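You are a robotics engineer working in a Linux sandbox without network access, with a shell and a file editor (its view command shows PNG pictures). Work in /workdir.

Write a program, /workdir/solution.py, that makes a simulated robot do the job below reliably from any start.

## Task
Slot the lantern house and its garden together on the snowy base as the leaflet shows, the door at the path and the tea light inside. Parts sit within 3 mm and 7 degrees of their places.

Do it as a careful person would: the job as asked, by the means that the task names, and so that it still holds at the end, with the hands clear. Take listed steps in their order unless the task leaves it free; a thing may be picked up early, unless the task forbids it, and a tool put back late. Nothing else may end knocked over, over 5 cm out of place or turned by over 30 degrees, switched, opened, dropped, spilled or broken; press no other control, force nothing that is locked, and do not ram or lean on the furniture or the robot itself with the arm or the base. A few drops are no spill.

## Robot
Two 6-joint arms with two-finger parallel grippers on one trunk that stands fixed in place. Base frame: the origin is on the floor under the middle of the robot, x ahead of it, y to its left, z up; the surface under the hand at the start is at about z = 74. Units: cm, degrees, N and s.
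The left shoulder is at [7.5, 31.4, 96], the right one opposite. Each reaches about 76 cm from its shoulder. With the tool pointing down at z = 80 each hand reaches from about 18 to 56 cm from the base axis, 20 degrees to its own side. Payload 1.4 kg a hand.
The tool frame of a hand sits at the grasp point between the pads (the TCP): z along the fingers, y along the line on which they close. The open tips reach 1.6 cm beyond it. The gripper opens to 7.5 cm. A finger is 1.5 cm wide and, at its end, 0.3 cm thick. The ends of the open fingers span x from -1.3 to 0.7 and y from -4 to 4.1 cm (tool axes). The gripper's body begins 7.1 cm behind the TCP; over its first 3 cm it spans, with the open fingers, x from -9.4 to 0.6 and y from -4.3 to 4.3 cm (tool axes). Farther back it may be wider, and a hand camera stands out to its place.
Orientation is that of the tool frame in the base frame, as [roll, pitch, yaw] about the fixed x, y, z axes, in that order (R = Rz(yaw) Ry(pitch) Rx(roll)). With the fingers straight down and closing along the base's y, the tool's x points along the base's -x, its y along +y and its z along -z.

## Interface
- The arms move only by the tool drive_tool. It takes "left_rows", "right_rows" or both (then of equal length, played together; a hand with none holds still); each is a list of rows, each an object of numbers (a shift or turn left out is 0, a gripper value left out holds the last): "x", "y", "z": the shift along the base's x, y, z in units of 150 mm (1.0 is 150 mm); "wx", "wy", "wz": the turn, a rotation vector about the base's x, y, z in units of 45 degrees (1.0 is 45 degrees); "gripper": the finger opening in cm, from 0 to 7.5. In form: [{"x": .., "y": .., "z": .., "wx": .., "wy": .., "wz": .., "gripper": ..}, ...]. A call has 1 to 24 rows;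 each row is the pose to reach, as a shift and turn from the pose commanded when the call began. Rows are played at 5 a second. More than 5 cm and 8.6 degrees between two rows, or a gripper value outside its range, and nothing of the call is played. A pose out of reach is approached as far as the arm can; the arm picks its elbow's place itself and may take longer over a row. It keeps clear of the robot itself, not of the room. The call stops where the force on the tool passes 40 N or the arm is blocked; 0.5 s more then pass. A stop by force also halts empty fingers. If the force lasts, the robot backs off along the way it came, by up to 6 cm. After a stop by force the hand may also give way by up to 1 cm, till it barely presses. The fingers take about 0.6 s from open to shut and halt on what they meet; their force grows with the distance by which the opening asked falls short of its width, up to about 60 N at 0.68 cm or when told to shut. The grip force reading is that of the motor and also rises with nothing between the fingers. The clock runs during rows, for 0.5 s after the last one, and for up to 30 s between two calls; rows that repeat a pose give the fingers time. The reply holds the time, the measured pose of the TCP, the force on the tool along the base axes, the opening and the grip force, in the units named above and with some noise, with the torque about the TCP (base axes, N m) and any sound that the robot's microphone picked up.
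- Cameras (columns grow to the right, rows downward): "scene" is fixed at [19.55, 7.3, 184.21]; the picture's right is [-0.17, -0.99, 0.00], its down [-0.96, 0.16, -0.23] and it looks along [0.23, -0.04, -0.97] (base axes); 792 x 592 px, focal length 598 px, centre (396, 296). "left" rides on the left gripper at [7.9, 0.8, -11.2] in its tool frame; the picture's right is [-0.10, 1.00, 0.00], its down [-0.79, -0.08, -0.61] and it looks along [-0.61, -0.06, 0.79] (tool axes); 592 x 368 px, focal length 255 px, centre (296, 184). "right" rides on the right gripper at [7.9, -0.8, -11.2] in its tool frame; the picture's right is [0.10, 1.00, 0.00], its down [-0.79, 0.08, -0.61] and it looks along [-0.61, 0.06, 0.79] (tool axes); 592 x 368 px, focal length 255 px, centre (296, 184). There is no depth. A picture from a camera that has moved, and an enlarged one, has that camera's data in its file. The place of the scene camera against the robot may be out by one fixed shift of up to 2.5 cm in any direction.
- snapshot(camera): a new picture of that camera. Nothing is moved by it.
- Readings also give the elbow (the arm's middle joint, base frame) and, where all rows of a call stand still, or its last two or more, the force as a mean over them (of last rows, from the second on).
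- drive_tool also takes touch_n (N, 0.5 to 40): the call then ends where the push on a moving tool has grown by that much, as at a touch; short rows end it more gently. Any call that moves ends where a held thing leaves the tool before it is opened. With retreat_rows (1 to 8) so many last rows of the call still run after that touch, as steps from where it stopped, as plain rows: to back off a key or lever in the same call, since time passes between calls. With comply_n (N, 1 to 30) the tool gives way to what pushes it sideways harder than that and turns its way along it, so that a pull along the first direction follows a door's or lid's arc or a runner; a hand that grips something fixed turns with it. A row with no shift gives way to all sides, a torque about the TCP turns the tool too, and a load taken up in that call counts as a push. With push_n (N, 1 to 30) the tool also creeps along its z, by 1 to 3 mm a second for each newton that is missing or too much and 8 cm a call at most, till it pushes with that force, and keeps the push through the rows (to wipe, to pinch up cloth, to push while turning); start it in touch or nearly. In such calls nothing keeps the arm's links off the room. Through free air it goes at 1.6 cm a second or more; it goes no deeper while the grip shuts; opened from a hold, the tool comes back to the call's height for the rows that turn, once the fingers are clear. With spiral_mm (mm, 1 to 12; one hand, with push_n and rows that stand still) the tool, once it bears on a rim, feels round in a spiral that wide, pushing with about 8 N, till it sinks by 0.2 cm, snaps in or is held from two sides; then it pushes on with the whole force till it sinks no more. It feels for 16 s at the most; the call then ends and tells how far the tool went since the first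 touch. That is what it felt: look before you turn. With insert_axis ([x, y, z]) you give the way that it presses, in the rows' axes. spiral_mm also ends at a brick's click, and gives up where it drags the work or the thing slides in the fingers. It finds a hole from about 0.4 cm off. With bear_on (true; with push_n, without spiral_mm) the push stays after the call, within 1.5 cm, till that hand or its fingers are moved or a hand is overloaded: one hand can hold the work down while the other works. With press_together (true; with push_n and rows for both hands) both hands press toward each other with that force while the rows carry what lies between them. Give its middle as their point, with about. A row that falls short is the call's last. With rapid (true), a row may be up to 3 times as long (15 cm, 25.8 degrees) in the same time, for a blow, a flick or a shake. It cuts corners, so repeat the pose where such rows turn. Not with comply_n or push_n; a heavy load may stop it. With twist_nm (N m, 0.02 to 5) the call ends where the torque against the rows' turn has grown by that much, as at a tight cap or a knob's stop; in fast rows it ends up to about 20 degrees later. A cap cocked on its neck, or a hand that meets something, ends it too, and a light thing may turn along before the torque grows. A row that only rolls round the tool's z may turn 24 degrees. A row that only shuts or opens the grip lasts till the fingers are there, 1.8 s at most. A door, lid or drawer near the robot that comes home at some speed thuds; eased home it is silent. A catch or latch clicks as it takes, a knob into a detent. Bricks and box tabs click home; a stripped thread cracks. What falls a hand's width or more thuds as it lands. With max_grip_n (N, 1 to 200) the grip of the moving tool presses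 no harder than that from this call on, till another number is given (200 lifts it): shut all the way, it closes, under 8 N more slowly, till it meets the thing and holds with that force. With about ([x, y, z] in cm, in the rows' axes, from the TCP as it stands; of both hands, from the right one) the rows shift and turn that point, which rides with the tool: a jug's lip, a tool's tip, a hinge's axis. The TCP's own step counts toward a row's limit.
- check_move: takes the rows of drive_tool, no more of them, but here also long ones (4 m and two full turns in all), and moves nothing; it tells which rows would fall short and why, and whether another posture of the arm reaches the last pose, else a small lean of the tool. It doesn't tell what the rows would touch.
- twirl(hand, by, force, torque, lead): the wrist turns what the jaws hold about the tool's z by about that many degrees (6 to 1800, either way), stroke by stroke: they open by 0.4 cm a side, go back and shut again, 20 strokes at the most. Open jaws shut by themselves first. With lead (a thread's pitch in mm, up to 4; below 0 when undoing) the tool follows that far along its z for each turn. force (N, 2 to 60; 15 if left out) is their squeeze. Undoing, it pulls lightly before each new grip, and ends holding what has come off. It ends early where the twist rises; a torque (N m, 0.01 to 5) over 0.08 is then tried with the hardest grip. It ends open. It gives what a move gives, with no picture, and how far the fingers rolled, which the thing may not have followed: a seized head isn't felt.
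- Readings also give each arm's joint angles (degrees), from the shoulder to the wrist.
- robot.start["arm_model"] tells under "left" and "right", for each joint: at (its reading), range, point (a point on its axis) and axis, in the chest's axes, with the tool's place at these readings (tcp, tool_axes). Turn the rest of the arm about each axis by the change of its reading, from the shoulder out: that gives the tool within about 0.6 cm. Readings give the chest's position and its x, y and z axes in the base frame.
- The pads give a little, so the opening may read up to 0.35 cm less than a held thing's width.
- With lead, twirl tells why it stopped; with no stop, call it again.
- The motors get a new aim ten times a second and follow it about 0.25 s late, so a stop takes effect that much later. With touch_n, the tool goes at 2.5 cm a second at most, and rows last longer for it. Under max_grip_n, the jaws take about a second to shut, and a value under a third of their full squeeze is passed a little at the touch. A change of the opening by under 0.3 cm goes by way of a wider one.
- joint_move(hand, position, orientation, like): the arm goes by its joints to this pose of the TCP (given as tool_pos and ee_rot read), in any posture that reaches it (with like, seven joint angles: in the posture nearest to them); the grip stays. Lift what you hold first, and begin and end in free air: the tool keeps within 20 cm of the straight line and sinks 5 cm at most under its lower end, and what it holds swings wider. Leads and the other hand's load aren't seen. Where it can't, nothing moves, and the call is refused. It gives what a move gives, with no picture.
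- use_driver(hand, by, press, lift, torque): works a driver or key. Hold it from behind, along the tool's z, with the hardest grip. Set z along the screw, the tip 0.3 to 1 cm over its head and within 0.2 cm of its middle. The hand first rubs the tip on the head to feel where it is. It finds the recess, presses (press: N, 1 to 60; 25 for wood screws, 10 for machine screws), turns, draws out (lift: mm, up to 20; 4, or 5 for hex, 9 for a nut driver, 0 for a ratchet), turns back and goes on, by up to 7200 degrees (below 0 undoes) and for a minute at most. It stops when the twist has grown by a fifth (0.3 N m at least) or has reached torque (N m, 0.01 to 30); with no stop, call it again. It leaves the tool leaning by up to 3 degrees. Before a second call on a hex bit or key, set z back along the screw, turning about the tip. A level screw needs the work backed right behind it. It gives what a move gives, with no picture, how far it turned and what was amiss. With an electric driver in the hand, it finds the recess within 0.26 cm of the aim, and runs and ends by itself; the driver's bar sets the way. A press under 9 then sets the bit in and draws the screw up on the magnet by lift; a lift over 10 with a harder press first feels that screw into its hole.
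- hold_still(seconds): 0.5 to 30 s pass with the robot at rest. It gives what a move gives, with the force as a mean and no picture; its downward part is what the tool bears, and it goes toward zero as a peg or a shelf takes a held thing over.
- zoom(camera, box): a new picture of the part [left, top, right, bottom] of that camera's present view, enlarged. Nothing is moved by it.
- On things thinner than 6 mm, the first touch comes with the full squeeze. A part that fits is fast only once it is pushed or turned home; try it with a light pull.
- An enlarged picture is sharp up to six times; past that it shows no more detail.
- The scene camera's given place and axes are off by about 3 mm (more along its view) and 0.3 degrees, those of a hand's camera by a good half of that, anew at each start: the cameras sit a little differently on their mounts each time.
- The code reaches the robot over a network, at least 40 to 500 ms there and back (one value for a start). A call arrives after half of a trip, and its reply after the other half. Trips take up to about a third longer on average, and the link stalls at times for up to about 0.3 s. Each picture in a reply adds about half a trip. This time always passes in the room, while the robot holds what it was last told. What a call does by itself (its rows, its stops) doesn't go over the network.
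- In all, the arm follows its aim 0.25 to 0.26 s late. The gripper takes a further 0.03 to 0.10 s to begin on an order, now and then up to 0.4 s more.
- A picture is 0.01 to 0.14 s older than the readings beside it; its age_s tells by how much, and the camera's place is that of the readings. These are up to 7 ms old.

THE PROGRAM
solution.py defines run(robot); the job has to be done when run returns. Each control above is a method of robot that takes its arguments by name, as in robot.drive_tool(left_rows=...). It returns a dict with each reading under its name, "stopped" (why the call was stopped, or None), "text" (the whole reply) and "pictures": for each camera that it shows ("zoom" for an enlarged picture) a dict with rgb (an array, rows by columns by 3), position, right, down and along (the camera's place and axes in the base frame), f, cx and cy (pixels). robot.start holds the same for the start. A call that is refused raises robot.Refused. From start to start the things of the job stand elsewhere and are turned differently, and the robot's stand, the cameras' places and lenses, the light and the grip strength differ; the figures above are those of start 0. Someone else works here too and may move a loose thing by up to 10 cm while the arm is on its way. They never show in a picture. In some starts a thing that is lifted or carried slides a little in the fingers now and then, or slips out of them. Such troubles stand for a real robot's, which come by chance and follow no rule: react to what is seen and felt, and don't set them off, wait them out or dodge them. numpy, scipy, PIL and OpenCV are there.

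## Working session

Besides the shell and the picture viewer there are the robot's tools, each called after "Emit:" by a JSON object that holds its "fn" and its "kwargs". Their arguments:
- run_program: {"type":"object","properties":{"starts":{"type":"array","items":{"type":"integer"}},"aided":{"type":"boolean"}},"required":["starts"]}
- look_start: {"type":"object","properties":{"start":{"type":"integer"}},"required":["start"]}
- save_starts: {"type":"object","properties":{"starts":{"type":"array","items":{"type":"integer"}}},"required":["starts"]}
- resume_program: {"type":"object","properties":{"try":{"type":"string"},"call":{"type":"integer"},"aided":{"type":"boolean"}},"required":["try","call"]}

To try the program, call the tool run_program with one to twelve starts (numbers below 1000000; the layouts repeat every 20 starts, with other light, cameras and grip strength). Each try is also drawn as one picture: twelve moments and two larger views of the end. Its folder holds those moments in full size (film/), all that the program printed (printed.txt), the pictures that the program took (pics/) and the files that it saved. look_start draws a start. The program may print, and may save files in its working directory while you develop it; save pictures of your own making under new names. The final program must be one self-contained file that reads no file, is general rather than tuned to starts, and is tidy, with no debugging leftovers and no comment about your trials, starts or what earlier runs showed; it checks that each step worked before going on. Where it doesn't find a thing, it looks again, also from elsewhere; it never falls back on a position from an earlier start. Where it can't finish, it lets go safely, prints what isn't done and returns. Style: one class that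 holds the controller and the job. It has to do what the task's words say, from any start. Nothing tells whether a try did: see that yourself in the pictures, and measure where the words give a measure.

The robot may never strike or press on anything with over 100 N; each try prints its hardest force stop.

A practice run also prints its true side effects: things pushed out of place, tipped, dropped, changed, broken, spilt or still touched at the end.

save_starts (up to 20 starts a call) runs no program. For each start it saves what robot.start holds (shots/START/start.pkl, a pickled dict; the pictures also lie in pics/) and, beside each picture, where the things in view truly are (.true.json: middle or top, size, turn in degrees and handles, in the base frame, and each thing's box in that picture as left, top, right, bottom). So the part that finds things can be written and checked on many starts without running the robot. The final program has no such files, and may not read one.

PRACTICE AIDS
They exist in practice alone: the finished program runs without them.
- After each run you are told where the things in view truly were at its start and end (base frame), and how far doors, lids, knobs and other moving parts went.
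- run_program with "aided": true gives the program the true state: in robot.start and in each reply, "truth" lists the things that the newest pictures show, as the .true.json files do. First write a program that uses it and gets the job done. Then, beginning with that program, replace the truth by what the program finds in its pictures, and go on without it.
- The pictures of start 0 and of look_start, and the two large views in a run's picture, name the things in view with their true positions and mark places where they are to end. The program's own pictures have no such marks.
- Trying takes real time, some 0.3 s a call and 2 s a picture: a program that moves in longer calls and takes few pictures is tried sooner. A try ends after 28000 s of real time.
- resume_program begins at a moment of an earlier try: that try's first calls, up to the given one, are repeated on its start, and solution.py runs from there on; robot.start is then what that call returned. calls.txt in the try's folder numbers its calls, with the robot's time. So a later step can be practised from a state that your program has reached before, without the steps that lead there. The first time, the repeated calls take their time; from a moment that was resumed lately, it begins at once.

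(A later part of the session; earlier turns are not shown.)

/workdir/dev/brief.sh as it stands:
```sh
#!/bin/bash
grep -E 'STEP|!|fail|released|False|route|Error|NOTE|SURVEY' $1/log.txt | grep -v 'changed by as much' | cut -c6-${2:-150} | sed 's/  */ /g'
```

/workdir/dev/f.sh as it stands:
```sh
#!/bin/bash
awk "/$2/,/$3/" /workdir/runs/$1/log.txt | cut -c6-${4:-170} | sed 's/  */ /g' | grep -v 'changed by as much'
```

Emit:
{"fn": "run_program", "kwargs": {"starts": [120,122,123,125,126,127,128,129,130,131,134,135], "aided": true}}

```text
start 120: the program ran to its end; ended at 1607 s after 1033 calls; force stops 0; side effects: none; picture: runs/035_start120/film.png
truly, at the start (base frame, cm): snowy base middle [55.8, 13.0, 76.2], turned -102.0 degrees; battery tea light middle [65.5, 37.3, 76.3], turned -38.0 degrees; door wall middle [37.5, 33.5, 78.2], turned -90.0 degrees; window wall middle [43.0, 33.5, 78.2], turned -90.0 degrees; gable wall middle [40.5, -4.5, 79.5], turned 0.0 degrees; gable wall middle [40.5, -9.7, 79.5], turned 0.0 degrees; folded roof middle [37.7, -22.6, 77.9], turned 98.0 degrees; chimney middle [67.6, -13.4, 75.3], turned -64.0 degrees; tabbed tree half middle [48.5, 38.0, 78.8], turned -90.0 degrees; pointed tree half middle [38.5, -15.2, 79.0], turned 0.0 degrees; tabbed tree half middle [48.5, 29.5, 78.8], turned -90.0 degrees; pointed tree half middle [47.0, -15.2, 79.0], turned 0.0 degrees; picket fence middle [54.5, 37.5, 76.8], turned -90.0 degrees; snowman middle [54.5, 29.0, 78.1], turned -90.0 degrees
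truly, at the end (base frame, cm): snowy base middle [41.4, 12.2, 76.2], turned 75.0 degrees; door wall middle [41.7, 12.1, 79.4], turned 75.0 degrees; window wall middle [36.3, 13.5, 79.4], turned 75.0 degrees; gable wall middle [38.1, 9.3, 81.7], turned -15.0 degrees; gable wall middle [39.9, 16.3, 81.7], turned -15.0 degrees; folded roof middle [39.0, 12.9, 85.1], turned 75.0 degrees; chimney middle [39.5, 14.8, 87.7], turned -105.0 degrees; tabbed tree half middle [44.7, 19.9, 80.0], turned -105.0 degrees; pointed tree half middle [44.7, 19.9, 81.2], turned -15.0 degrees; tabbed tree half middle [35.9, 5.1, 80.0], turned 75.0 degrees; pointed tree half middle [35.9, 5.1, 81.2], turned 165.0 degrees; picket fence middle [45.6, 5.6, 78.1], turned -105.0 degrees; snowman middle [47.5, 13.6, 79.3], turned 75.0 degrees
the base is not where it was; looking round
no hand can bring the chimney to its place; looking round
the fence slipped out of the fingers; looking round
The lantern house and its garden are built.

start 122: the program ran to its end; ended at 948 s after 797 calls; force stops 0; side effects: none; picture: runs/035_start122/film.png
truly, at the start (base frame, cm): snowy base middle [42.2, 1.9, 76.2], turned 46.0 degrees; battery tea light middle [49.6, 24.0, 76.6], turned -143.0 degrees; door wall middle [27.9, 23.8, 78.2], turned -89.0 degrees; window wall middle [33.4, 23.9, 78.2], turned -89.0 degrees; gable wall middle [31.4, -14.1, 79.5], turned 1.0 degrees; gable wall middle [31.5, -19.3, 79.5], turned 1.0 degrees; folded roof middle [50.1, -28.6, 77.9], turned -140.0 degrees; chimney middle [21.2, 0.0, 76.0], turned -116.0 degrees; tabbed tree half middle [38.8, 28.5, 78.8], turned -89.0 degrees; pointed tree half middle [29.6, -24.8, 79.0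], turned 1.0 degrees; tabbed tree half middle [38.9, 20.0, 78.8], turned -89.0 degrees; pointed tree half middle [38.1, -24.7, 79.0], turned 1.0 degrees; picket fence middle [44.8, 28.1, 76.8], turned -89.0 degrees; snowman middle [44.9, 19.6, 78.1], turned -89.0 degrees; teal project board middle [40.2, 2.5, 74.9], turned -89.0 degrees
truly, at the end (base frame, cm): snowy base middle [34.2, -1.3, 76.2], turned -29.0 degrees; battery tea light middle [35.5, 0.9, 78.8], turned -176.0 degrees; door wall middle [34.2, -1.5, 79.4], turned -29.0 degrees; window wall middle [36.9, 3.4, 79.4], turned -29.0 degrees; gable wall middle [32.4, 2.6, 81.7], turned 61.0 degrees; gable wall middle [38.7, -0.8, 81.7], turned 61.0 degrees; folded roof middle [35.5, 0.9, 85.2], turned -29.0 degrees; chimney middle [37.3, -0.1, 87.7], turned -29.0 degrees; tabbed tree half middle [40.9, -6.3, 80.0], turned -29.0 degrees; pointed tree half middle [40.9, -6.3, 81.2], turned 61.0 degrees; tabbed tree half middle [28.7, 5.8, 80.0], turned -29.0 degrees; pointed tree half middle [28.7, 5.8, 81.2], turned 61.0 degrees; picket fence middle [26.9, -3.9, 78.1], turned -29.0 degrees; snowman middle [34.1, -7.7, 79.3], turned -29.0 degrees
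The lantern house and its garden are built.

start 123: the program ran to its end; ended at 1431 s after 1211 calls; force stops 0; side effects: none; picture: runs/035_start123/film.png
truly, at the start (base frame, cm): snowy base middle [34.0, 11.0, 76.2], turned -3.0 degrees; battery tea light middle [50.1, 25.7, 76.2], turned 94.0 degrees; door wall middle [21.6, 29.0, 78.2], turned -88.0 degrees; window wall middle [27.1, 29.2, 78.2], turned -88.0 degrees; gable wall middle [25.9, -8.9, 79.5], turned 2.0 degrees; gable wall middle [26.0, -14.1, 79.5], turned 2.0 degrees; folded roof middle [33.2, -27.3, 77.9], turned 160.0 degrees; chimney middle [42.8, -14.1, 76.9], turned -20.0 degrees; tabbed tree half middle [32.5, 33.9, 78.8], turned -88.0 degrees; pointed tree half middle [24.2, -19.6, 79.0], turned 2.0 degrees; tabbed tree half middle [32.7, 25.4, 78.8], turned -88.0 degrees; pointed tree half middle [32.7, -19.4, 79.0], turned 2.0 degrees; picket fence middle [38.5, 33.6, 76.8], turned -88.0 degrees; snowman middle [38.7, 25.1, 78.1], turned -88.0 degrees; teal project board middle [34.3, 7.9, 74.9], turned -88.0 degrees; lantern house leaflet middle [65.6, 1.6, 87.3], turned -88.0 degrees
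truly, at the end (base frame, cm): snowy base middle [36.6, 2.1, 76.2], turned 152.0 degrees; door wall middle [36.8, 2.4, 79.4], turned -28.0 degrees; window wall middle [34.1, -2.6, 79.4], turned -28.0 degrees; gable wall middle [38.6, -1.8, 81.7], turned 61.0 degrees; gable wall middle [32.3, 1.5, 81.7], turned 62.0 degrees; folded roof middle [35.6, -0.2, 85.2], turned 152.0 degrees; chimney middle [33.9, 0.7, 87.7], turned 152.0 degrees; tabbed tree half middle [29.8, 7.1, 80.0], turned 152.0 degrees; pointed tree half middle [29.8, 7.1, 81.2], turned 65.0 degrees; tabbed tree half middle [42.2, -4.8, 80.0], turned -28.0 degrees; pointed tree half middle [42.2, -4.8, 81.2], turned 62.0 degrees; picket fence middle [43.9, 4.8, 78.1], turned 152.0 degrees; snowman middle [36.6, 8.5, 79.3], turned 152.0 degrees
the fingers missed the tea light; looking round
the base is not where it was; looking round
the fingers missed the chimney; looking round
The lantern house and its garden are built.

start 125: the program ran to its end; ended at 1216 s after 886 calls; force stops 0; side effects: none; picture: runs/035_start125/film.png
truly, at the start (base frame, cm): snowy base middle [50.6, 6.1, 76.2], turned -19.0 degrees; battery tea light middle [65.6, 23.8, 76.3], turned 98.0 degrees; door wall middle [37.5, 28.5, 78.2], turned -90.0 degrees; window wall middle [43.0, 28.5, 78.2], turned -90.0 degrees; gable wall middle [40.5, -9.5, 79.5], turned 0.0 degrees; gable wall middle [40.5, -14.7, 79.5], turned 0.0 degrees; folded roof middle [59.7, -18.1, 78.3], turned -132.0 degrees; chimney middle [58.5, -8.2, 76.9], turned 2.0 degrees; tabbed tree half middle [48.5, 33.0, 78.8], turned -90.0 degrees; pointed tree half middle [38.5, -20.2, 79.0], turned 0.0 degrees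; tabbed tree half middle [48.5, 24.5, 78.8], turned -90.0 degrees; pointed tree half middle [47.0, -20.2, 79.0], turned 0.0 degrees; picket fence middle [54.5, 32.5, 76.8], turned -90.0 degrees; snowman middle [54.5, 24.0, 78.1], turned -90.0 degrees
truly, at the end (base frame, cm): snowy base middle [41.8, 7.3, 76.2], turned 120.0 degrees; door wall middle [42.1, 7.4, 79.4], turned 120.0 degrees; window wall middle [37.2, 4.6, 79.4], turned 120.0 degrees; gable wall middle [41.5, 2.9, 81.7], turned 30.0 degrees; gable wall middle [37.9, 9.2, 81.7], turned 30.0 degrees; folded roof middle [39.7, 6.0, 85.1], turned 120.0 degrees; chimney middle [38.7, 7.7, 87.7], turned 120.0 degrees; tabbed tree half middle [38.7, 15.1, 80.0], turned 120.0 degrees; pointed tree half middle [38.7, 15.1, 81.2], turned 31.0 degrees; tabbed tree half middle [43.0, -1.7, 80.0], turned -60.0 degrees; pointed tree half middle [42.9, -1.7, 81.2], turned 30.0 degrees; picket fence middle [49.4, 5.7, 78.1], turned 120.0 degrees; snowman middle [45.1, 12.7, 79.3], turned 120.0 degrees
The lantern house and its garden are built.

start 126: the program ran to its end; ended at 922 s after 810 calls; force stops 0; side effects: none; picture: runs/035_start126/film.png
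truly, at the start (base frame, cm): snowy base middle [40.1, 10.8, 76.2], turned 5.0 degrees; battery tea light middle [55.4, 37.9, 76.6], turned 137.0 degrees; door wall middle [29.7, 29.7, 78.2], turned -89.0 degrees; window wall middle [35.2, 29.8, 78.2], turned -89.0 degrees; gable wall middle [33.3, -8.2, 79.5], turned 1.0 degrees; gable wall middle [33.4, -13.4, 79.5], turned 1.0 degrees; folded roof middle [46.8, -4.1, 78.3], turned -179.0 degrees; chimney middle [60.4, 13.0, 76.0], turned -113.0 degrees; tabbed tree half middle [40.7, 34.4, 78.8], turned -89.0 degrees; pointed tree half middle [31.5, -19.0, 79.0], turned 1.0 degrees; tabbed tree half middle [40.8, 25.9, 78.8], turned -89.0 degrees; pointed tree half middle [40.0, -18.8, 79.0], turned 1.0 degrees; picket fence middle [46.7, 34.0, 76.8], turned -89.0 degrees; snowman middle [46.8, 25.5, 78.1], turned -89.0 degrees; teal project board middle [42.1, 8.4, 74.9], turned -89.0 degrees
truly, at the end (base frame, cm): snowy base middle [36.1, 4.5, 76.2], turned -14.0 degrees; battery tea light middle [36.7, 6.9, 78.8], turned 76.0 degrees; door wall middle [36.1, 4.2, 79.4], turned 166.0 degrees; window wall middle [37.5, 9.6, 79.4], turned -14.0 degrees; gable wall middle [33.3, 7.8, 81.7], turned 76.0 degrees; gable wall middle [40.3, 6.1, 81.7], turned 76.0 degrees; folded roof middle [36.8, 7.0, 85.1], turned -14.0 degrees; chimney middle [38.7, 6.5, 87.7], turned 166.0 degrees; tabbed tree half middle [43.9, 1.3, 80.0], turned 166.0 degrees; pointed tree half middle [43.8, 1.3, 81.2], turned 76.0 degrees; tabbed tree half middle [29.0, 9.9, 80.0], turned -15.0 degrees; pointed tree half middle [29.0, 9.9, 81.2], turned 76.0 degrees; picket fence middle [29.6, 0.2, 78.1], turned 166.0 degrees; snowman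 middle [37.6, -1.7, 79.3], turned -14.0 degrees
The lantern house and its garden are built.

start 127: the program ran to its end; ended at 1048 s after 757 calls; force stops 0; side effects: none; picture: runs/035_start127/film.png
truly, at the start (base frame, cm): snowy base middle [45.7, 12.8, 76.2], turned 96.0 degrees; battery tea light middle [51.3, 34.7, 76.6], turned 57.0 degrees; door wall middle [27.5, 33.5, 78.2], turned -90.0 degrees; window wall middle [33.0, 33.5, 78.2], turned -90.0 degrees; gable wall middle [30.5, -4.5, 79.5], turned 0.0 degrees; gable wall middle [30.5, -9.7, 79.5], turned 0.0 degrees; folded roof middle [31.6, -23.9, 77.9], turned -164.0 degrees; chimney middle [43.8, -26.7, 76.0], turned -129.0 degrees; tabbed tree half middle [38.5, 38.0, 78.8], turned -90.0 degrees; pointed tree half middle [28.5, -15.2, 79.0], turned 0.0 degrees; tabbed tree half middle [38.5, 29.5, 78.8], turned -90.0 degrees; pointed tree half middle [37.0, -15.2, 79.0], turned 0.0 degrees; picket fence middle [44.5, 37.5, 76.8], turned -90.0 degrees; snowman middle [44.5, 29.0, 78.1], turned -90.0 degrees; teal project board middle [39.5, 12.0, 74.9], turned -90.0 degrees
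truly, at the end (base frame, cm): snowy base middle [35.9, 10.8, 76.2], turned 92.0 degrees; battery tea light middle [33.3, 10.8, 78.8], turned -1.0 degrees; door wall middle [36.2, 10.8, 79.4], turned 93.0 degrees; window wall middle [30.6, 10.6, 79.4], turned 93.0 degrees; gable wall middle [33.6, 7.1, 81.7], turned 2.0 degrees; gable wall middle [33.3, 14.3, 81.7], turned 2.0 degrees; folded roof middle [33.4, 10.8, 85.1], turned 92.0 degrees; chimney middle [33.3, 12.9, 87.7], turned -88.0 degrees; tabbed tree half middle [36.8, 19.2, 80.0], turned -88.0 degrees; pointed tree half middle [36.8, 19.2, 81.2], turned -177.0 degrees; tabbed tree half middle [32.8, 2.4, 80.0], turned -88.0 degrees; pointed tree half middle [32.8, 2.4, 81.2], turned 2.0 degrees; picket fence middle [41.9, 5.9, 78.1], turned 92.0 degrees; snowman middle [41.4, 14.1, 79.3], turned 92.0 degrees
the base slipped out of the fingers; looking round
The lantern house and its garden are built.

start 128: the program ran to its end; ended at 1325 s after 900 calls; force stops 0; side effects: none; picture: runs/035_start128/film.png
truly, at the start (base frame, cm): snowy base middle [43.5, 17.0, 76.2], turned -90.0 degrees; battery tea light middle [61.0, 43.8, 76.2], turned -84.0 degrees; door wall middle [32.5, 38.5, 78.2], turned -90.0 degrees; window wall middle [38.0, 38.5, 78.2], turned -90.0 degrees; gable wall middle [35.5, 0.5, 79.5], turned 0.0 degrees; gable wall middle [35.5, -4.7, 79.5], turned 0.0 degrees; folded roof middle [38.8, -18.7, 77.9], turned -175.0 degrees; chimney middle [56.6, 27.7, 76.9], turned 109.0 degrees; tabbed tree half middle [43.5, 43.0, 78.8], turned -90.0 degrees; pointed tree half middle [33.5, -10.2, 79.0], turned 0.0 degrees; tabbed tree half middle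 [43.5, 34.5, 78.8], turned -90.0 degrees; pointed tree half middle [42.0, -10.2, 79.0], turned 0.0 degrees; picket fence middle [49.5, 42.5, 76.8], turned -90.0 degrees; snowman middle [49.5, 34.0, 78.1], turned -90.0 degrees; teal project board middle [44.5, 17.0, 74.9], turned -90.0 degrees
truly, at the end (base frame, cm): snowy base middle [40.5, 17.0, 76.2], turned -120.0 degrees; battery tea light middle [42.6, 15.6, 78.8], turned -80.0 degrees; door wall middle [40.3, 17.1, 79.4], turned -120.0 degrees; window wall middle [45.1, 14.3, 79.4], turned -120.0 degrees; gable wall middle [44.5, 18.8, 81.7], turned -30.0 degrees; gable wall middle [40.8, 12.6, 81.7], turned -30.0 degrees; folded roof middle [42.7, 15.7, 85.2], turned -121.0 degrees; chimney middle [41.7, 14.0, 87.7], turned -121.0 degrees; tabbed tree half middle [35.2, 10.4, 80.0], turned 60.0 degrees; pointed tree half middle [35.3, 10.4, 81.2], turned -30.0 degrees; tabbed tree half middle [47.7, 22.4, 80.0], turned -120.0 degrees; pointed tree half middle [47.8, 22.4, 81.2], turned -29.0 degrees; picket fence middle [38.1, 24.3, 78.1], turned -120.0 degrees; snowman middle [34.1, 17.2, 79.3], turned -120.0 degrees; teal project board middle [44.5, 17.0, 74.9], turned -90.0 degrees
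the snowman slipped out of the fingers; looking round
the right arm was stopped on its way; looking round
The lantern house and its garden are built.

start 129: the program ran to its end; ended at 1467 s after 1193 calls; force stops 0; side effects: tree foot on the floor; picture: runs/035_start129/film.png
truly, at the start (base frame, cm): snowy base middle [62.0, 10.7, 76.2], turned 91.0 degrees; battery tea light middle [64.4, 37.6, 76.6], turned 113.0 degrees; door wall middle [40.1, 29.4, 78.2], turned -86.0 degrees; window wall middle [45.6, 29.7, 78.2], turned -86.0 degrees; gable wall middle [45.4, -8.4, 79.5], turned 4.0 degrees; gable wall middle [45.8, -13.6, 79.5], turned 4.0 degrees; folded roof middle [63.8, -10.9, 78.3], turned 104.0 degrees; chimney middle [44.8, 20.5, 76.9], turned -23.0 degrees; tabbed tree half middle [50.8, 34.6, 78.8], turned -86.0 degrees; pointed tree half middle [44.1, -19.2, 79.0], turned 4.0 degrees; tabbed tree half middle [51.3, 26.1, 78.8], turned -86.0 degrees; pointed tree half middle [52.6, -18.6, 79.0], turned 4.0 degrees; picket fence middle [56.8, 34.4, 76.8], turned -86.0 degrees; snowman middle [57.3, 26.0, 78.1], turned -86.0 degrees
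truly, at the end (base frame, cm): snowy base middle [47.2, 10.4, 76.2], turned -57.0 degrees; battery tea light middle [49.3, 11.7, 78.8], turned 107.0 degrees; door wall middle [47.0, 10.2, 79.4], turned -57.0 degrees; window wall middle [51.6, 13.3, 79.4], turned -57.0 degrees; gable wall middle [51.2, 8.8, 81.7], turned 33.0 degrees; folded roof middle [49.3, 11.4, 85.4], turned -53.0 degrees; chimney middle [50.6, 9.7, 87.8], turned -53.0 degrees; tabbed tree half middle [50.7, 2.8, 80.0], turned 123.0 degrees; pointed tree half middle [44.1, -19.2, 79.0], turned 4.0 degrees; tabbed tree half middle [33.2, -0.4, 0.1], turned 38.0 degrees; pointed tree half middle [52.8, -18.6, 79.0], turned 4.0 degrees; picket fence middle [56.8, 34.4, 76.8], turned -86.0 degrees; snowman middle [57.3, 26.0, 78.1], turned -86.0 degrees
the first tabbed half has left its place; looking round
the fingers missed the first tabbed half; looking round
the fingers missed the first tabbed half; looking round
Stopping: there was no headway
Not in place: first tabbed half, first pointed half, second pointed half, snowman, fence

start 130: the program ran to its end; ended at 1019 s after 796 calls; force stops 0; side effects: none; picture: runs/035_start130/film.png
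truly, at the start (base frame, cm): snowy base middle [34.5, 12.1, 76.2], turned 19.0 degrees; battery tea light middle [52.4, 15.7, 76.6], turned 118.0 degrees; door wall middle [26.5, 33.5, 78.2], turned -89.0 degrees; window wall middle [32.0, 33.6, 78.2], turned -89.0 degrees; gable wall middle [30.1, -4.5, 79.5], turned 1.0 degrees; gable wall middle [30.2, -9.7, 79.5], turned 1.0 degrees; folded roof middle [41.8, -23.5, 77.9], turned -58.0 degrees; chimney middle [59.3, -12.8, 76.0], turned 92.0 degrees; tabbed tree half middle [37.5, 38.1, 78.8], turned -89.0 degrees; pointed tree half middle [28.2, -15.2, 79.0], turned 1.0 degrees; tabbed tree half middle [37.6, 29.6, 78.8], turned -89.0 degrees; pointed tree half middle [36.7, -15.1, 79.0], turned 1.0 degrees; picket fence middle [43.5, 37.7, 76.8], turned -89.0 degrees; snowman middle [43.6, 29.2, 78.1], turned -89.0 degrees; teal project board middle [38.8, 12.2, 74.9], turned -89.0 degrees; lantern house leaflet middle [69.2, 14.9, 87.3], turned -96.0 degrees
truly, at the end (base frame, cm): snowy base middle [31.0, 10.1, 76.2], turned 91.0 degrees; battery tea light middle [28.5, 10.1, 78.8], turned -178.0 degrees; door wall middle [31.3, 10.1, 79.4], turned 91.0 degrees; gable wall middle [28.6, 6.5, 81.7], turned 0.0 degrees; gable wall middle [28.5, 13.7, 81.7], turned 0.0 degrees; folded roof middle [28.5, 10.1, 85.1], turned 91.0 degrees; chimney middle [28.5, 12.2, 87.7], turned 91.0 degrees; tabbed tree half middle [27.6, 1.7, 80.0], turned -89.0 degrees; pointed tree half middle [27.6, 1.7, 81.2], turned 1.0 degrees; picket fence middle [36.9, 5.0, 78.1], turned 91.0 degrees; snowman middle [36.6, 13.2, 79.3], turned 91.0 degrees
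The lantern house and its garden are built.

start 131: the program ran to its end; ended at 1019 s after 904 calls; force stops 0; side effects: none; picture: runs/035_start131/film.png
truly, at the start (base frame, cm): snowy base middle [33.5, 9.4, 76.1], turned -170.0 degrees; battery tea light middle [53.9, 33.5, 76.6], turned -7.0 degrees; door wall middle [28.3, 34.0, 78.2], turned -88.0 degrees; window wall middle [33.8, 34.2, 78.2], turned -88.0 degrees; gable wall middle [32.6, -3.8, 79.5], turned 2.0 degrees; gable wall middle [32.8, -9.0, 79.5], turned 2.0 degrees; folded roof middle [44.5, -22.1, 77.9], turned 117.0 degrees; chimney middle [54.2, -13.6, 76.9], turned 156.0 degrees; tabbed tree half middle [39.1, 38.9, 78.8], turned -88.0 degrees; pointed tree half middle [31.0, -14.6, 79.0], turned 2.0 degrees; tabbed tree half middle [39.4, 30.4, 78.8], turned -88.0 degrees; pointed tree half middle [39.5, -14.3, 79.0], turned 2.0 degrees; picket fence middle [45.1, 38.6, 76.8], turned -88.0 degrees; snowman middle [45.4, 30.1, 78.1], turned -88.0 degrees
truly, at the end (base frame, cm): snowy base middle [33.5, 9.4, 76.1], turned -170.0 degrees; battery tea light middle [33.8, 6.9, 78.7], turned -17.0 degrees; door wall middle [33.4, 9.7, 79.3], turned -170.0 degrees; window wall middle [34.3, 4.2, 79.3], turned -170.0 degrees; gable wall middle [37.4, 7.5, 81.6], turned -80.0 degrees; gable wall middle [30.3, 6.3, 81.6], turned -80.0 degrees; folded roof middle [34.0, 6.9, 85.1], turned -170.0 degrees; chimney middle [32.0, 6.6, 87.6], turned -170.0 degrees; tabbed tree half middle [25.1, 9.1, 79.8], turned -170.0 degrees; pointed tree half middle [25.0, 9.1, 81.0], turned 100.0 degrees; tabbed tree half middle [42.2, 7.4, 80.0], turned -171.0 degrees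; pointed tree half middle [42.2, 7.4, 81.2], turned 101.0 degrees; picket fence middle [37.5, 16.0, 78.0], turned -169.0 degrees; snowman middle [29.5, 14.4, 79.1], turned -170.0 degrees
the first gable has left its place; looking round
The lantern house and its garden are built.

start 134: the program ran to its end; ended at 1597 s after 1302 calls; force stops 0; side effects: none; picture: runs/035_start134/film.png
truly, at the start (base frame, cm): snowy base middle [50.7, 1.9, 76.2], turned 115.0 degrees; battery tea light middle [61.0, 26.7, 76.2], turned -100.0 degrees; door wall middle [32.5, 23.5, 78.2], turned -90.0 degrees; window wall middle [38.0, 23.5, 78.2], turned -90.0 degrees; gable wall middle [35.5, -14.5, 79.5], turned 0.0 degrees; gable wall middle [35.5, -19.7, 79.5], turned 0.0 degrees; folded roof middle [60.3, -26.5, 77.9], turned -15.0 degrees; chimney middle [38.6, -32.5, 75.3], turned -162.0 degrees; tabbed tree half middle [43.5, 28.0, 78.8], turned -90.0 degrees; pointed tree half middle [33.5, -25.2, 79.0], turned 0.0 degrees; tabbed tree half middle [43.5, 19.5, 78.8], turned -90.0 degrees; pointed tree half middle [42.0, -25.2, 79.0], turned 0.0 degrees; picket fence middle [49.5, 27.5, 76.8], turned -90.0 degrees; snowman middle [49.5, 19.0, 78.1], turned -90.0 degrees; teal project board middle [44.5, 2.0, 74.9], turned -90.0 degrees
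truly, at the end (base frame, cm): snowy base middle [36.3, 2.1, 76.2], turned 136.0 degrees; battery tea light middle [34.6, 0.3, 78.8], turned -150.0 degrees; door wall middle [36.5, 2.3, 79.4], turned -44.0 degrees; window wall middle [32.6, -1.7, 79.4], turned -44.0 degrees; gable wall middle [37.1, -2.2, 81.7], turned 46.0 degrees; folded roof middle [34.5, 0.4, 85.2], turned 136.0 degrees; chimney middle [33.0, 1.8, 87.7], turned -44.0 degrees; tabbed tree half middle [31.2, 8.7, 80.0], turned -44.0 degrees; pointed tree half middle [31.2, 8.7, 81.2], turned 45.0 degrees; tabbed tree half middle [39.8, -6.2, 80.0], turned -44.0 degrees; pointed tree half middle [39.8, -6.2, 81.2], turned 46.0 degrees; picket fence middle [44.0, 2.6, 78.1], turned -44.0 degrees; snowman middle [38.0, 8.2, 79.3], turned 136.0 degrees
the first tabbed half has left its place; looking round
the first tabbed half has left its place; looking round
The lantern house and its garden are built.

start 135: the program ran to its end; ended at 909 s after 778 calls; force stops 0; side effects: none; picture: runs/035_start135/film.png
truly, at the start (base frame, cm): snowy base middle [38.5, 7.0, 76.2], turned -90.0 degrees; battery tea light middle [51.9, 14.7, 76.6], turned 177.0 degrees; door wall middle [27.5, 28.5, 78.2], turned -90.0 degrees; window wall middle [33.0, 28.5, 78.2], turned -90.0 degrees; gable wall middle [30.5, -9.5, 79.5], turned 0.0 degrees; gable wall middle [30.5, -14.7, 79.5], turned 0.0 degrees; folded roof middle [42.5, -12.6, 78.3], turned -95.0 degrees; chimney middle [50.5, 8.7, 76.9], turned -32.0 degrees; tabbed tree half middle [38.5, 33.0, 78.8], turned -90.0 degrees; pointed tree half middle [28.5, -20.2, 79.0], turned 0.0 degrees; tabbed tree half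 middle [38.5, 24.5, 78.8], turned -90.0 degrees; pointed tree half middle [37.0, -20.2, 79.0], turned 0.0 degrees; picket fence middle [44.5, 32.5, 76.8], turned -90.0 degrees; snowman middle [44.5, 24.0, 78.1], turned -90.0 degrees; teal project board middle [39.5, 7.0, 74.9], turned -90.0 degrees; lantern house leaflet middle [69.8, 3.6, 87.3], turned -84.0 degrees
truly, at the end (base frame, cm): snowy base middle [37.6, 1.3, 76.2], turned -30.0 degrees; battery tea light middle [38.9, 3.4, 78.8], turned 154.0 degrees; door wall middle [37.4, 1.0, 79.4], turned 150.0 degrees; window wall middle [40.2, 5.9, 79.4], turned -30.0 degrees; gable wall middle [35.7, 5.3, 81.7], turned 60.0 degrees; gable wall middle [42.0, 1.7, 81.7], turned 60.0 degrees; folded roof middle [38.8, 3.5, 85.1], turned -30.0 degrees; chimney middle [40.6, 2.5, 87.7], turned -30.0 degrees; tabbed tree half middle [44.1, -3.9, 80.0], turned 150.0 degrees; pointed tree half middle [44.1, -3.9, 81.2], turned 60.0 degrees; tabbed tree half middle [32.1, 8.6, 80.0], turned -30.0 degrees; pointed tree half middle [32.2, 8.6, 81.2], turned 60.0 degrees; picket fence middle [30.1, -1.1, 78.1], turned 150.0 degrees; snowman middle [37.3, -5.0, 79.3], turned -30.0 degrees
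The lantern house and its garden are built.
```

```bash
cd /workdir && ls runs | tail -15 && grep FINAL runs/035*/log.txt | cut -c1-400 | head -30
```

```text
034_start100
034_start109
034_start115
035_start120
035_start122
035_start123
035_start125
035_start126
035_start127
035_start128
035_start129
035_start130
035_start131
035_start134
035_start135
runs/035_start120/log.txt:1398 c1033 FINAL tea light [-0.04 -0.03 -0.03] yaw 25 tilt 0
runs/035_start120/log.txt:1398 c1033 FINAL door wall [-0.02 -0.02 -0.  ] yaw 0 tilt 0
runs/035_start120/log.txt:1398 c1033 FINAL window wall [-0.06 -0.04 -0.  ] yaw 0 tilt 0
runs/035_start120/log.txt:1398 c1033 FINAL first gable [-0.06 -0.06 -0.  ] yaw -180 tilt 0
runs/035_start120/log.txt:1398 c1033 FINAL second gable [-0.03  0.01 -0.  ] yaw -180 tilt 0
runs/035_start120/log.txt:1398 c1033 FINAL roof [ 0.05 -0.    0.01] yaw 0 tilt 0
runs/035_start120/log.txt:1398 c1033 FINAL chimney [0.02 0.01 0.01] yaw -180 tilt 0
runs/035_start120/log.txt:1398 c1033 FINAL first tabbed half [ 0.02 -0.03 -0.  ] yaw 0 tilt 0
runs/035_start120/log.txt:1398 c1033 FINAL second tabbed half [-0.01  0.01 -0.  ] yaw -180 tilt 0
runs/035_start120/log.txt:1398 c1033 FINAL first pointed half [ 0.02 -0.03 -0.  ] yaw 0 tilt 0
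runs/035_start120/log.txt:1398 c1033 FINAL second pointed half [-0.01  0.01 -0.  ] yaw -180 tilt 0
runs/035_start120/log.txt:1398 c1033 FINAL snowman [-0.07  0.07 -0.  ] yaw 0 tilt 0
runs/035_start120/log.txt:1398 c1033 FINAL fence [-0.09  0.03  0.05] yaw -180 tilt 0
runs/035_start122/log.txt: 962 c797 FINAL tea light [ 0.07  0.05 -0.03] yaw -147 tilt 0
runs/035_start122/log.txt: 962 c797 FINAL door wall [ 0.1   0.13 -0.  ] yaw 0 tilt 1
runs/035_start122/log.txt: 962 c797 FINAL window wall [ 0.08  0.12 -0.  ] yaw 0 tilt 1
runs/035_start122/log.txt: 962 c797 FINAL first gable [ 0.13  0.04 -0.  ] yaw 0 tilt 1
runs/035_start122/log.txt: 962 c797 FINAL second gable [ 0.09  0.12 -0.  ] yaw 0 tilt 0
runs/035_start122/log.txt: 962 c797 FINAL roof [0.07 0.05 0.11] yaw 0 tilt 0
runs/035_start122/log.txt: 962 c797 FINAL chimney [0.13 0.05 0.01] yaw 0 tilt 0
runs/035_start122/log.txt: 962 c797 FINAL first tabbed half [ 0.05  0.04 -0.  ] yaw 0 tilt 1
runs/035_start122/log.txt: 962 c797 FINAL second tabbed half [-0.02  0.08 -0.  ] yaw 0 tilt 0
runs/035_start122/log.txt: 962 c797 FINAL first pointed half [ 0.05  0.04 -0.  ] yaw 0 tilt 0
runs/035_start122/log.txt: 962 c797 FINAL second pointed half [-0.02  0.08 -0.  ] yaw 0 tilt 0
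runs/035_start122/log.txt: 962 c797 FINAL snowman [ 0.02 -0.05 -0.  ] yaw 0 tilt 0
runs/035_start122/log.txt: 962 c797 FINAL fence [ 0.08 -0.01  0.05] yaw 0 tilt 0
runs/035_start123/log.txt:1415 c1211 FINAL tea light [-0.06 -0.04 -0.03] yaw -116 tilt 0
runs/035_start123/log.txt:1415 c1211 FINAL door wall [-0.04 -0.06 -0.  ] yaw -180 tilt 0
runs/035_start123/log.txt:1415 c1211 FINAL window wall [ 0.    0.02 -0.  ] yaw -180 tilt 0
runs/035_start123/log.txt:1415 c1211 FINAL first gable [ 0.  0. -0.] yaw 179 tilt 0
```

```bash
cd /workdir && bash dev/brief.sh runs/035_start129 200 | tail -80
```

```text
c10 SURVEY 4
c15 released roof [-21.47 -3.6 -6.55 0.29 -0.03 12.34] 0.96/255 not seated
c17 released chimney [32.7 10.7 -4.45 -0.07 0.22 52.9 ] 0.99/86 not seated
c19 released tea light [ 5.31 26.77 -1.99 -0.1 0.3 -0.56] 0.91/120 not seated
c28 STEP chimney board left 2.9 [ 0. 0. 3.35 46.59 -0. 173.87] w 2.6 [ 12. 21. 0. 0. 0. 180.]
c72 STEP base left [ 8.58 1.4 2.2 0. 0. 87.77] [-8. -2. 2.2 0. 0. 90. ]
c101 STEP base left [-8.31 -1.37 2.2 0. -0. 90.15] [ -6. 2. 2.2 0. 0. -60. ]
c130 STEP tea light base left 3.7 [ 0.25 -0.07 0.99 -5.24 -39.77 -14.38] w 3.6
c182 released tea light [ 0.07 -0.01 0. -0.27 -0.15 -0.26] 0.60/75 SITS
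c182 STEP door wall base left 0.8 [ 0. 0. 4.6 0. -10. 0. ] w 0.3
c232 released door wall [-0.01 0. -0.02 0.21 -0.01 -0.1 ] 0.86/354 SITS
c232 STEP window wall base left 1.1 [ 0. 0. 4.6 0. -20. 0. ] w 0.3
c294 released window wall [ 0. 0. 0.01 0.13 -0.05 -0.06] 0.90/337 SITS
c294 STEP first gable base left 1.8 [ 0. 0. 7. 0. -30. 0.] w 0.3
c347 released first gable [ 0.02 0. -0. -0.05 -0.03 0.14] 0.75/134 SITS
c347 STEP second gable base right 2.4 [ 0. 0. 7. 0. -40. 0.] w 0.3
c405 released second gable [ 0.08 -0. -0.03 -0.02 0.08 -0.01] 0.82/118 SITS
c405 STEP roof board right 10.8 [ -1.6 0. 5.6 -23.51 -23.51 -87.75] w 5.1 [ -6. -39. -0.9 0. 0. 180. ]
c458 STEP roof base right 5.7 [ -1.6 0. 5.6 31.3 -31.3 85.99] w 5.1
c507 released roof [ 0.01 0.04 0. -0.07 -0.05 0.37] 0.89/396 SITS
c507 STEP chimney roof left 4.8 [ 0. 0. 3.35 46.59 -0. 173.87] w 2.6
c555 released roof [ 0.06 0.03 -0. 0.08 0.24 0.57] 0.86/402 SITS
c555 released chimney [-0.02 0. 0. -0.97 -0.5 -0.32] 0.72/104 SITS
c555 STEP first tabbed half base left 1.3 [ 0. 0. 5.7 0. -20. 0. ] w 0.3
c603 released first tabbed half [ 0.05 0. -0.02 0.08 0.09 -0.1 ] 0.54/184 SITS
c603 STEP second tabbed half base left 2.9 [ 0. 0. 5.7 31.26 -0. 177.27] w 0.3
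c656 released second tabbed half [-0.01 -0. 0.01 -0.06 -0.17 -0.2 ] 0.73/178 SITS
c656 STEP first pointed half base right 5.6 [ 0. 0. 7.18 0. -47. 0. ] w 0.3
c711 released first tabbed half [ 0.39 -0.06 0.33 -3.56 -7.65 -8.26] 0.60/32 not seated
c711 NOTE the first tabbed half has left its place; looking round
c711 SURVEY 2
c722 STEP first pointed half board right 1.6 [ -0.03 0. 7.2 0.17 -47.72 -0.04] w 0.3 [ -2.5 -27.2 0. 0. 0. 0. ]
c826 STEP first tabbed half base left 1.1 [ 0. 0. 5.7 0. -20. 0. ] w 0.3
c845 NOTE the fingers missed the first tabbed half; looking round
c845 SURVEY 2
c853 STEP first tabbed half base left 4.1 [ 0. 0. 5.7 0. -40. 0. ] w 0.3
c875 NOTE the fingers missed the first tabbed half; looking round
c875 SURVEY 2
c888 released first tabbed half [ 0.03 0.05 1.21 90.11 -0.61 0.64] 0.96/221 not seated
c891 STEP first tabbed half HANDOVER left 14.4 [ 0. 0.01 5.6 -69.28 -69.28 -69.28] w 2.8 [-30.78 -2.64 21.82 25.13 128.11 48.61] [ -0.65 0. 1.78 -173.87 -0. 46.59]
c944 STEP first tabbed half HANDOVER right 12.7 [ -0.65 0. 1.83 -173.86 0. 46.6 ] w 0.3 [-15.37 -5.17 17.36 -93.77 69.23 77.24] [ -0.04 0. 3.9 -90. -0. 155.88]
c967 STEP first tabbed half HANDOVER left 8.8 [ 0.04 -0. 3.91 -89.71 -0. 156.05] w 0.3 [ -28.41 0.75 13.8 12.88 -0.25 -108.28] [ 0. 0. 5.7 46.59 -0. 173.87]
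c993 STEP first tabbed half HANDOVER right 12.4 [ -0.1 -0. 5.64 46.82 -0. 173.8 ] w 0.3 [-23.81 -6.44 17.4 69.5 -50.39 83.47] [ 0.7 0. 3.47 155.88 0. 90. ]
c1021 STEP first tabbed half HANDOVER left 9.1 [ 0.52 -0. 3.4 155.89 -0. 89.98] w 0.3 [-27.04 -5.55 18.14 72.68 -69. 96.71] [ 0. 0. 5.7 61.56 -0. 169.14]
c1044 STEP first tabbed half HANDOVER right 10.4 [ -0.25 0. 5.73 61.86 0. 169.04] w 0.3 [-24.92 -4.43 17.29 76.22 -63.69 88.17] [ 0.7 0. 3.47 155.88 0. 90. ]
c1068 STEP first tabbed half HANDOVER left 9.1 [ 0.52 0. 3.44 155.81 0. 90.13] w 0.3 [-19.02 0.97 17.66 82.95 -53.61 78.51] [ 0. 0. 5.7 61.56 -0. 169.14]
c1093 STEP first tabbed half HANDOVER right 11.6 [ -0.03 -0. 5.73 61.89 -0. 169.03] w 0.3 [-22.4 5.3 18.51 84.73 -60.46 103.07] [ 0.7 0. 3.47 155.88 0. 90. ]
c1114 STEP first tabbed half HANDOVER left 9.6 [ 0.79 0. 3.41 155.77 0. 90.2 ] w 0.3 [-26.02 1.31 18.99 81.87 -43.99 97.18] [ 0. 0. 5.7 61.56 -0. 169.14]
c1136 STEP first tabbed half HANDOVER right 13.3 [ -0.14 0. 5.67 61.93 0. 169.01] w 0.3 [-28.61 2.32 17.54 83.37 -58.84 80.88] [ 0.7 0. 3.47 155.88 0. 90. ]
c1158 STEP first tabbed half HANDOVER left 7.6 [ 0.62 -0. 3.42 155.49 -0. 90.69] w 0.3 [-23.98 -6.69 20.07 64.02 -64.18 85.89] [ 0. 0. 5.7 61.56 -0. 169.14]
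c1183 NOTE Stopping: there was no headway
c1190 ! heard: thud
c1193 NOTE Not in place: first tabbed half, first pointed half, second pointed half, snowman, fence
```

```bash
cd /workdir && bash dev/f.sh 035_start129 "c656 STEP" "c845 NOTE" 220 | head -90
```

```text
c656 STEP first pointed half base right 5.6 [ 0. 0. 7.18 0. -47. 0. ] w 0.3
c662 look right True [-0.01 0.14 0.01 -0.17 0.19 -0.03] board 0.98/897
c666 look right True [ 0.02 0.09 -0.08 0.07 -0.08 0.11] board 0.94/936
c666 hover [-0.13 -0.57 -0.1 0.36 1.17 -0.12]
c669 look right True [ 0.02 -0. -0.01 -0.05 -0.02 0.01] board 0.92/940
c670 feel left 0.12 F [-0.7, -0.6, 1.1]
c672 look right True [-0.04 -0.01 -0. -0.06 -0.08 0.07] board 0.88/668
c673 closed gap 0.25
c675 feel left 0.02 F [-0.1, -0.6, -0.5]
c681 look right True [ 0.13 -0. -0.14 0.41 0.06 -0.3 ] board 0.97/292
c687 look right True [ 0.26 0.08 0.14 -0.07 0.24 -0.2 ] board 0.88/534
c687 first tabbed half 0.68/51 [-0.29 -0.12 -0.05 0.48 -1.51 -4.5 ] err [ 0.03 -0.09 -0.07] yaw -65.6/-60.5 tilt 1.5/0
c689 look left True [ 0.07 -0.01 0.49 0.38 -0.09 -0.34] board 0.95/1101
c689 first pointed half 0.72/108 [ 0.15 -0.01 -0.07 -0.02 -0.02 -0.03] err [ 0.02 0.01 -0.1 ] yaw 28.6/28.5 tilt 1.5/2
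c689 hover [-0.02 -0.44 -0.09 1.23 1.31 0.1 ]
c692 look right True [-0.02 -0.06 0. 0.12 0. -0.05] board 0.90/503
c692 first tabbed half 0.81/53 [-0.04 -0.03 0. 0. 0.08 0.26] err [-0.02 -0.07 -0.07] yaw -65.3/-60.5 tilt 1.4/0
c694 look left True [-0.03 0.01 0.08 -0.06 0.03 -0.11] board 0.94/1102
c694 first pointed half 0.73/110 [-0.02 0.01 0.03 -0.01 0.36 0.01] err [ 0.03 -0. -0.09] yaw 29.5/29.5 tilt 0.3/0
c694 hover [-0.18 -0.12 -0.04 0.16 0.27 0.29]
c697 look right True [-0.02 -0.07 0.03 0.1 -0.09 0.05] board 0.89/492
c697 first tabbed half 0.80/44 [-0.01 0. 0. 0.08 0.02 -0.05] err [-0.02 -0.07 -0.07] yaw -65.4/-60.5 tilt 1.5/0
c699 look left True [-0.03 0.01 0.05 -0.03 0.03 -0.07] board 0.94/1100
c699 first pointed half 0.71/110 [-0.01 0. 0.01 -0.04 0.1 0. ] err [-0. 0.03 -0.09] yaw 29.7/30.5 tilt 0.2/1
c699 hover [-0.15 -0.1 -0.07 -0.1 -0.03 0.16]
c702 look right True [ 0.02 -0.01 0.01 0.07 -0. -0. ] board 0.89/509
c702 first tabbed half 0.75/57 [ 0. -0.01 -0. -0.12 -0.15 0.06] err [-0.02 -0.06 -0.08] yaw -65.3/-60.5 tilt 1.5/0
c704 look left True [-0.02 -0.01 0.03 -0.04 0.02 -0.05] board 0.94/1117
c704 first pointed half 0.75/123 [ 0. -0.01 0.01 -0.05 -0.14 -0. ] err [ 0.03 -0.02 -0.03] yaw 29.7/30.5 tilt 0.3/0
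c707 feel left 3.27 F [-0.8, -2.1, -0.3]
c711 look right True [ 0.19 0.17 0. -0.01 -0.08 -0.36] board 0.86/334
c711 first tabbed half 0.60/32 [ 0.65 0.14 0.39 -3.84 -6.37 -3.38] err [ 0.75 0.09 -0.71] yaw -68.6/-62.5 tilt 8.4/0
c711 released first tabbed half [ 0.39 -0.06 0.33 -3.56 -7.65 -8.26] 0.60/32 not seated
c711 NOTE the first tabbed half has left its place; looking round
c711 SURVEY 2
c717 look left True [-0.15 0.1 0.05 -0.18 -0.21 -0.27] board 0.94/370
c717 first tabbed half 0.44/15 [-0.08 -0.07 -0.01 -0.21 0.06 0.19] err [ 0.67 0.14 -0.73] yaw -68.4/-62.5 tilt 8.5/0
c717 base 0.84/72 [-0.3 -0.15 -0. 0. 0. 0.02] err [ 0. -0.17 0.05] yaw -60.5/-60.5 tilt 0.0/0
c720 look right True [-0.06 -0. -0. -0.09 -0.36 0.02] board 0.80/214
c720 first tabbed half 0.25/15 [-0.16 -0.16 0.01 0.25 -0.34 0.22] err [ 0.43 0.25 -0.74] yaw -68.1/-62.5 tilt 8.7/0
c720 base 0.94/49 [-0.2 -0. 0. 0. 0. -0.13] err [-0.1 0.01 0.05] yaw -60.6/-60.5 tilt 0.0/0
c722 look right True [ 0. 0.17 0.15 -0.08 0.01 0.18] board 0.85/731
c722 first tabbed half 0.71/119 [-0.71 -0.06 0.26 -1.28 4.54 4.81] err [ 0.32 0.68 -0.55] yaw -63.6/-62.5 tilt 5.8/0
c722 STEP first pointed half board right 1.6 [ -0.03 0. 7.2 0.17 -47.72 -0.04] w 0.3 [ -2.5 -27.2 0. 0. 0. 0. ]
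c726 look right True [-0.01 0.03 -0.12 -0.23 0.02 0.14] board 0.94/482
c731 look right True [ 0.01 0.09 -0.02 -0.01 -0.01 0.02] board 0.91/797
c733 look left True [ 0.19 0.16 0.04 -0.02 0.05 -0.03] board 0.98/900
c733 first pointed half 0.93/147 [-1.92 -0. 0.21 0.08 14.26 0.08] err [ 0.05 -0.07 -0.03] yaw -1.0/-0.5 tilt 9.5/10
c733 hover [-1.13 0.14 0.68 0.71 9.44 0.98]
c736 look right True [ 0.01 0.03 0. -0.09 0.05 -0. ] board 0.88/624
c738 look left True [ 0.05 0.03 0.01 0.08 -0.09 0. ] board 0.98/846
c738 first pointed half 0.96/160 [ 0.01 0. -0.04 0.08 0.08 0.02] err [ 0. -0.04 -0.13] yaw 0.1/0.5 tilt 0.4/1
c738 hover [ 0.22 0.08 0.17 -0.29 0.2 0.29]
c741 look right True [-0.04 0.04 -0.04 0.13 0.04 0.03] board 0.87/586
c743 look left True [ 0.03 0.01 -0.01 0.03 -0.07 0.01] board 0.98/863
c743 first pointed half 0.96/153 [ 0.01 -0.02 0.01 -0.09 -0.06 -0.03] err [ 0.04 -0.01 -0.06] yaw 0.2/0.5 tilt 0.1/0
c743 hover [ 0.03 0.04 -0.03 -0.22 -0.09 0. ]
c746 look right True [ 0. -0.01 -0.01 -0.04 -0.01 -0.01] board 0.89/587
c748 look left True [ 0.02 0. 0.01 0.03 -0.06 0.01] board 0.98/871
c748 first pointed half 0.96/152 [ 0.02 -0.01 -0.02 -0.07 -0.05 -0.03] err [-0.02 -0.09 -0.1 ] yaw 0.2/0.5 tilt 0.2/0
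c748 hover [-0.03 0.06 -0.03 -0.18 -0.16 -0.06]
c751 look right True [-0.01 0.02 -0. -0.01 0.04 0.01] board 0.88/587
c753 look left True [ 0.02 0.01 -0. 0.02 -0.05 0.02] board 0.98/869
c753 first pointed half 0.96/152 [-0. -0.01 0. -0.05 -0.01 -0. ] err [ 0.05 -0.04 -0.11] yaw -0.4/0.5 tilt 0.5/0
c753 hover [ 0.05 -0.04 0.01 0.55 0.29 -0.14]
c757 feel left 0.45 F [0.4, -0.5, 5.3]
c761 look right True [ 0.03 0.03 -0.07 -0.06 -0.01 0.06] board 0.89/485
c763 look left True [ 0.01 -0.01 0.01 0.02 -0.04 0.04] board 0.98/888
c763 first pointed half 0.96/148 [-0.38 -0.01 0. -0.05 3.29 0.03] err [ 0.01 -0.03 -0.14] yaw -0.9/-0.5 tilt 1.7/2
c763 hover [-0.78 0.22 0.8 0.38 -1.43 1.18]
c766 look right True [-0.01 0.07 0. -0.17 0.08 -0.02] board 0.85/552
c768 look left True [ 0.01 0.01 0.01 0.02 -0.03 0.02] board 0.98/851
c768 first pointed half 0.97/152 [-0.03 -0.01 -0.02 -0.02 -0.02 0.01] err [ 0.05 -0.07 -0.14] yaw -0.3/0.5 tilt 0.5/1
c768 hover [-0.02 -0.02 0.04 0.22 -0.48 0.14]
c771 look right True [ 0.01 0.05 -0.01 0.03 0.01 -0.05] board 0.87/580
c773 look left True [ 0.02 0. 0. 0.02 -0.03 0.01] board 0.98/833
c773 first pointed half 0.94/156 [ 0.01 -0.01 -0.01 -0.02 -0.06 0. ] err [ 0.04 -0.08 -0.13] yaw 0.1/0.5 tilt 0.3/1
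c773 hover [-0.02 0.08 -0.03 -0.1 0.3 -0.14]
c776 look right True [-0.03 0.12 -0. -0.03 0.02 -0.04] board 0.86/575
c778 look left True [ 0.02 0.01 0.01 0.04 -0.04 0.01] board 0.98/841
c778 first pointed half 0.94/154 [-0. -0.02 -0.02 0. -0.02 -0.01] err [ 0.06 -0.11 -0.14] yaw 0.3/0.5 tilt 0.3/1
c781 feel left 0.42 F [0.6, -0.4, 5.0]
c785 look right True [ 0. -0.02 0.01 -0.06 0.07 0.01] board 0.87/371
c787 look left True [ 0. -0. 0.01 0.02 -0.03 0.04] board 0.98/891
c787 first pointed half 0.96/145 [-0.4 -0. 0.02 -0.01 2.92 0.03] err [ 0. -0.1 -0.13] yaw -0.8/-0.5 tilt 2.0/2
c787 hover [-0.76 0.02 0.9 0.34 -1.76 1.12]
c790 look right True [-0.01 0. -0.01 -0.12 -0.01 0.04] board 0.88/501
c792 look left True [ 0.01 0. 0. 0.04 -0.03 0.01] board 0.98/849
c792 first pointed half 0.96/153 [ 0. -0.01 0. -0.05 0.01 0. ] err [ 0.08 -0.06 -0.09] yaw -0.1/0.5 tilt 0.1/0
c795 feel left 0.45 F [0.7, -0.5, 5.7]
```

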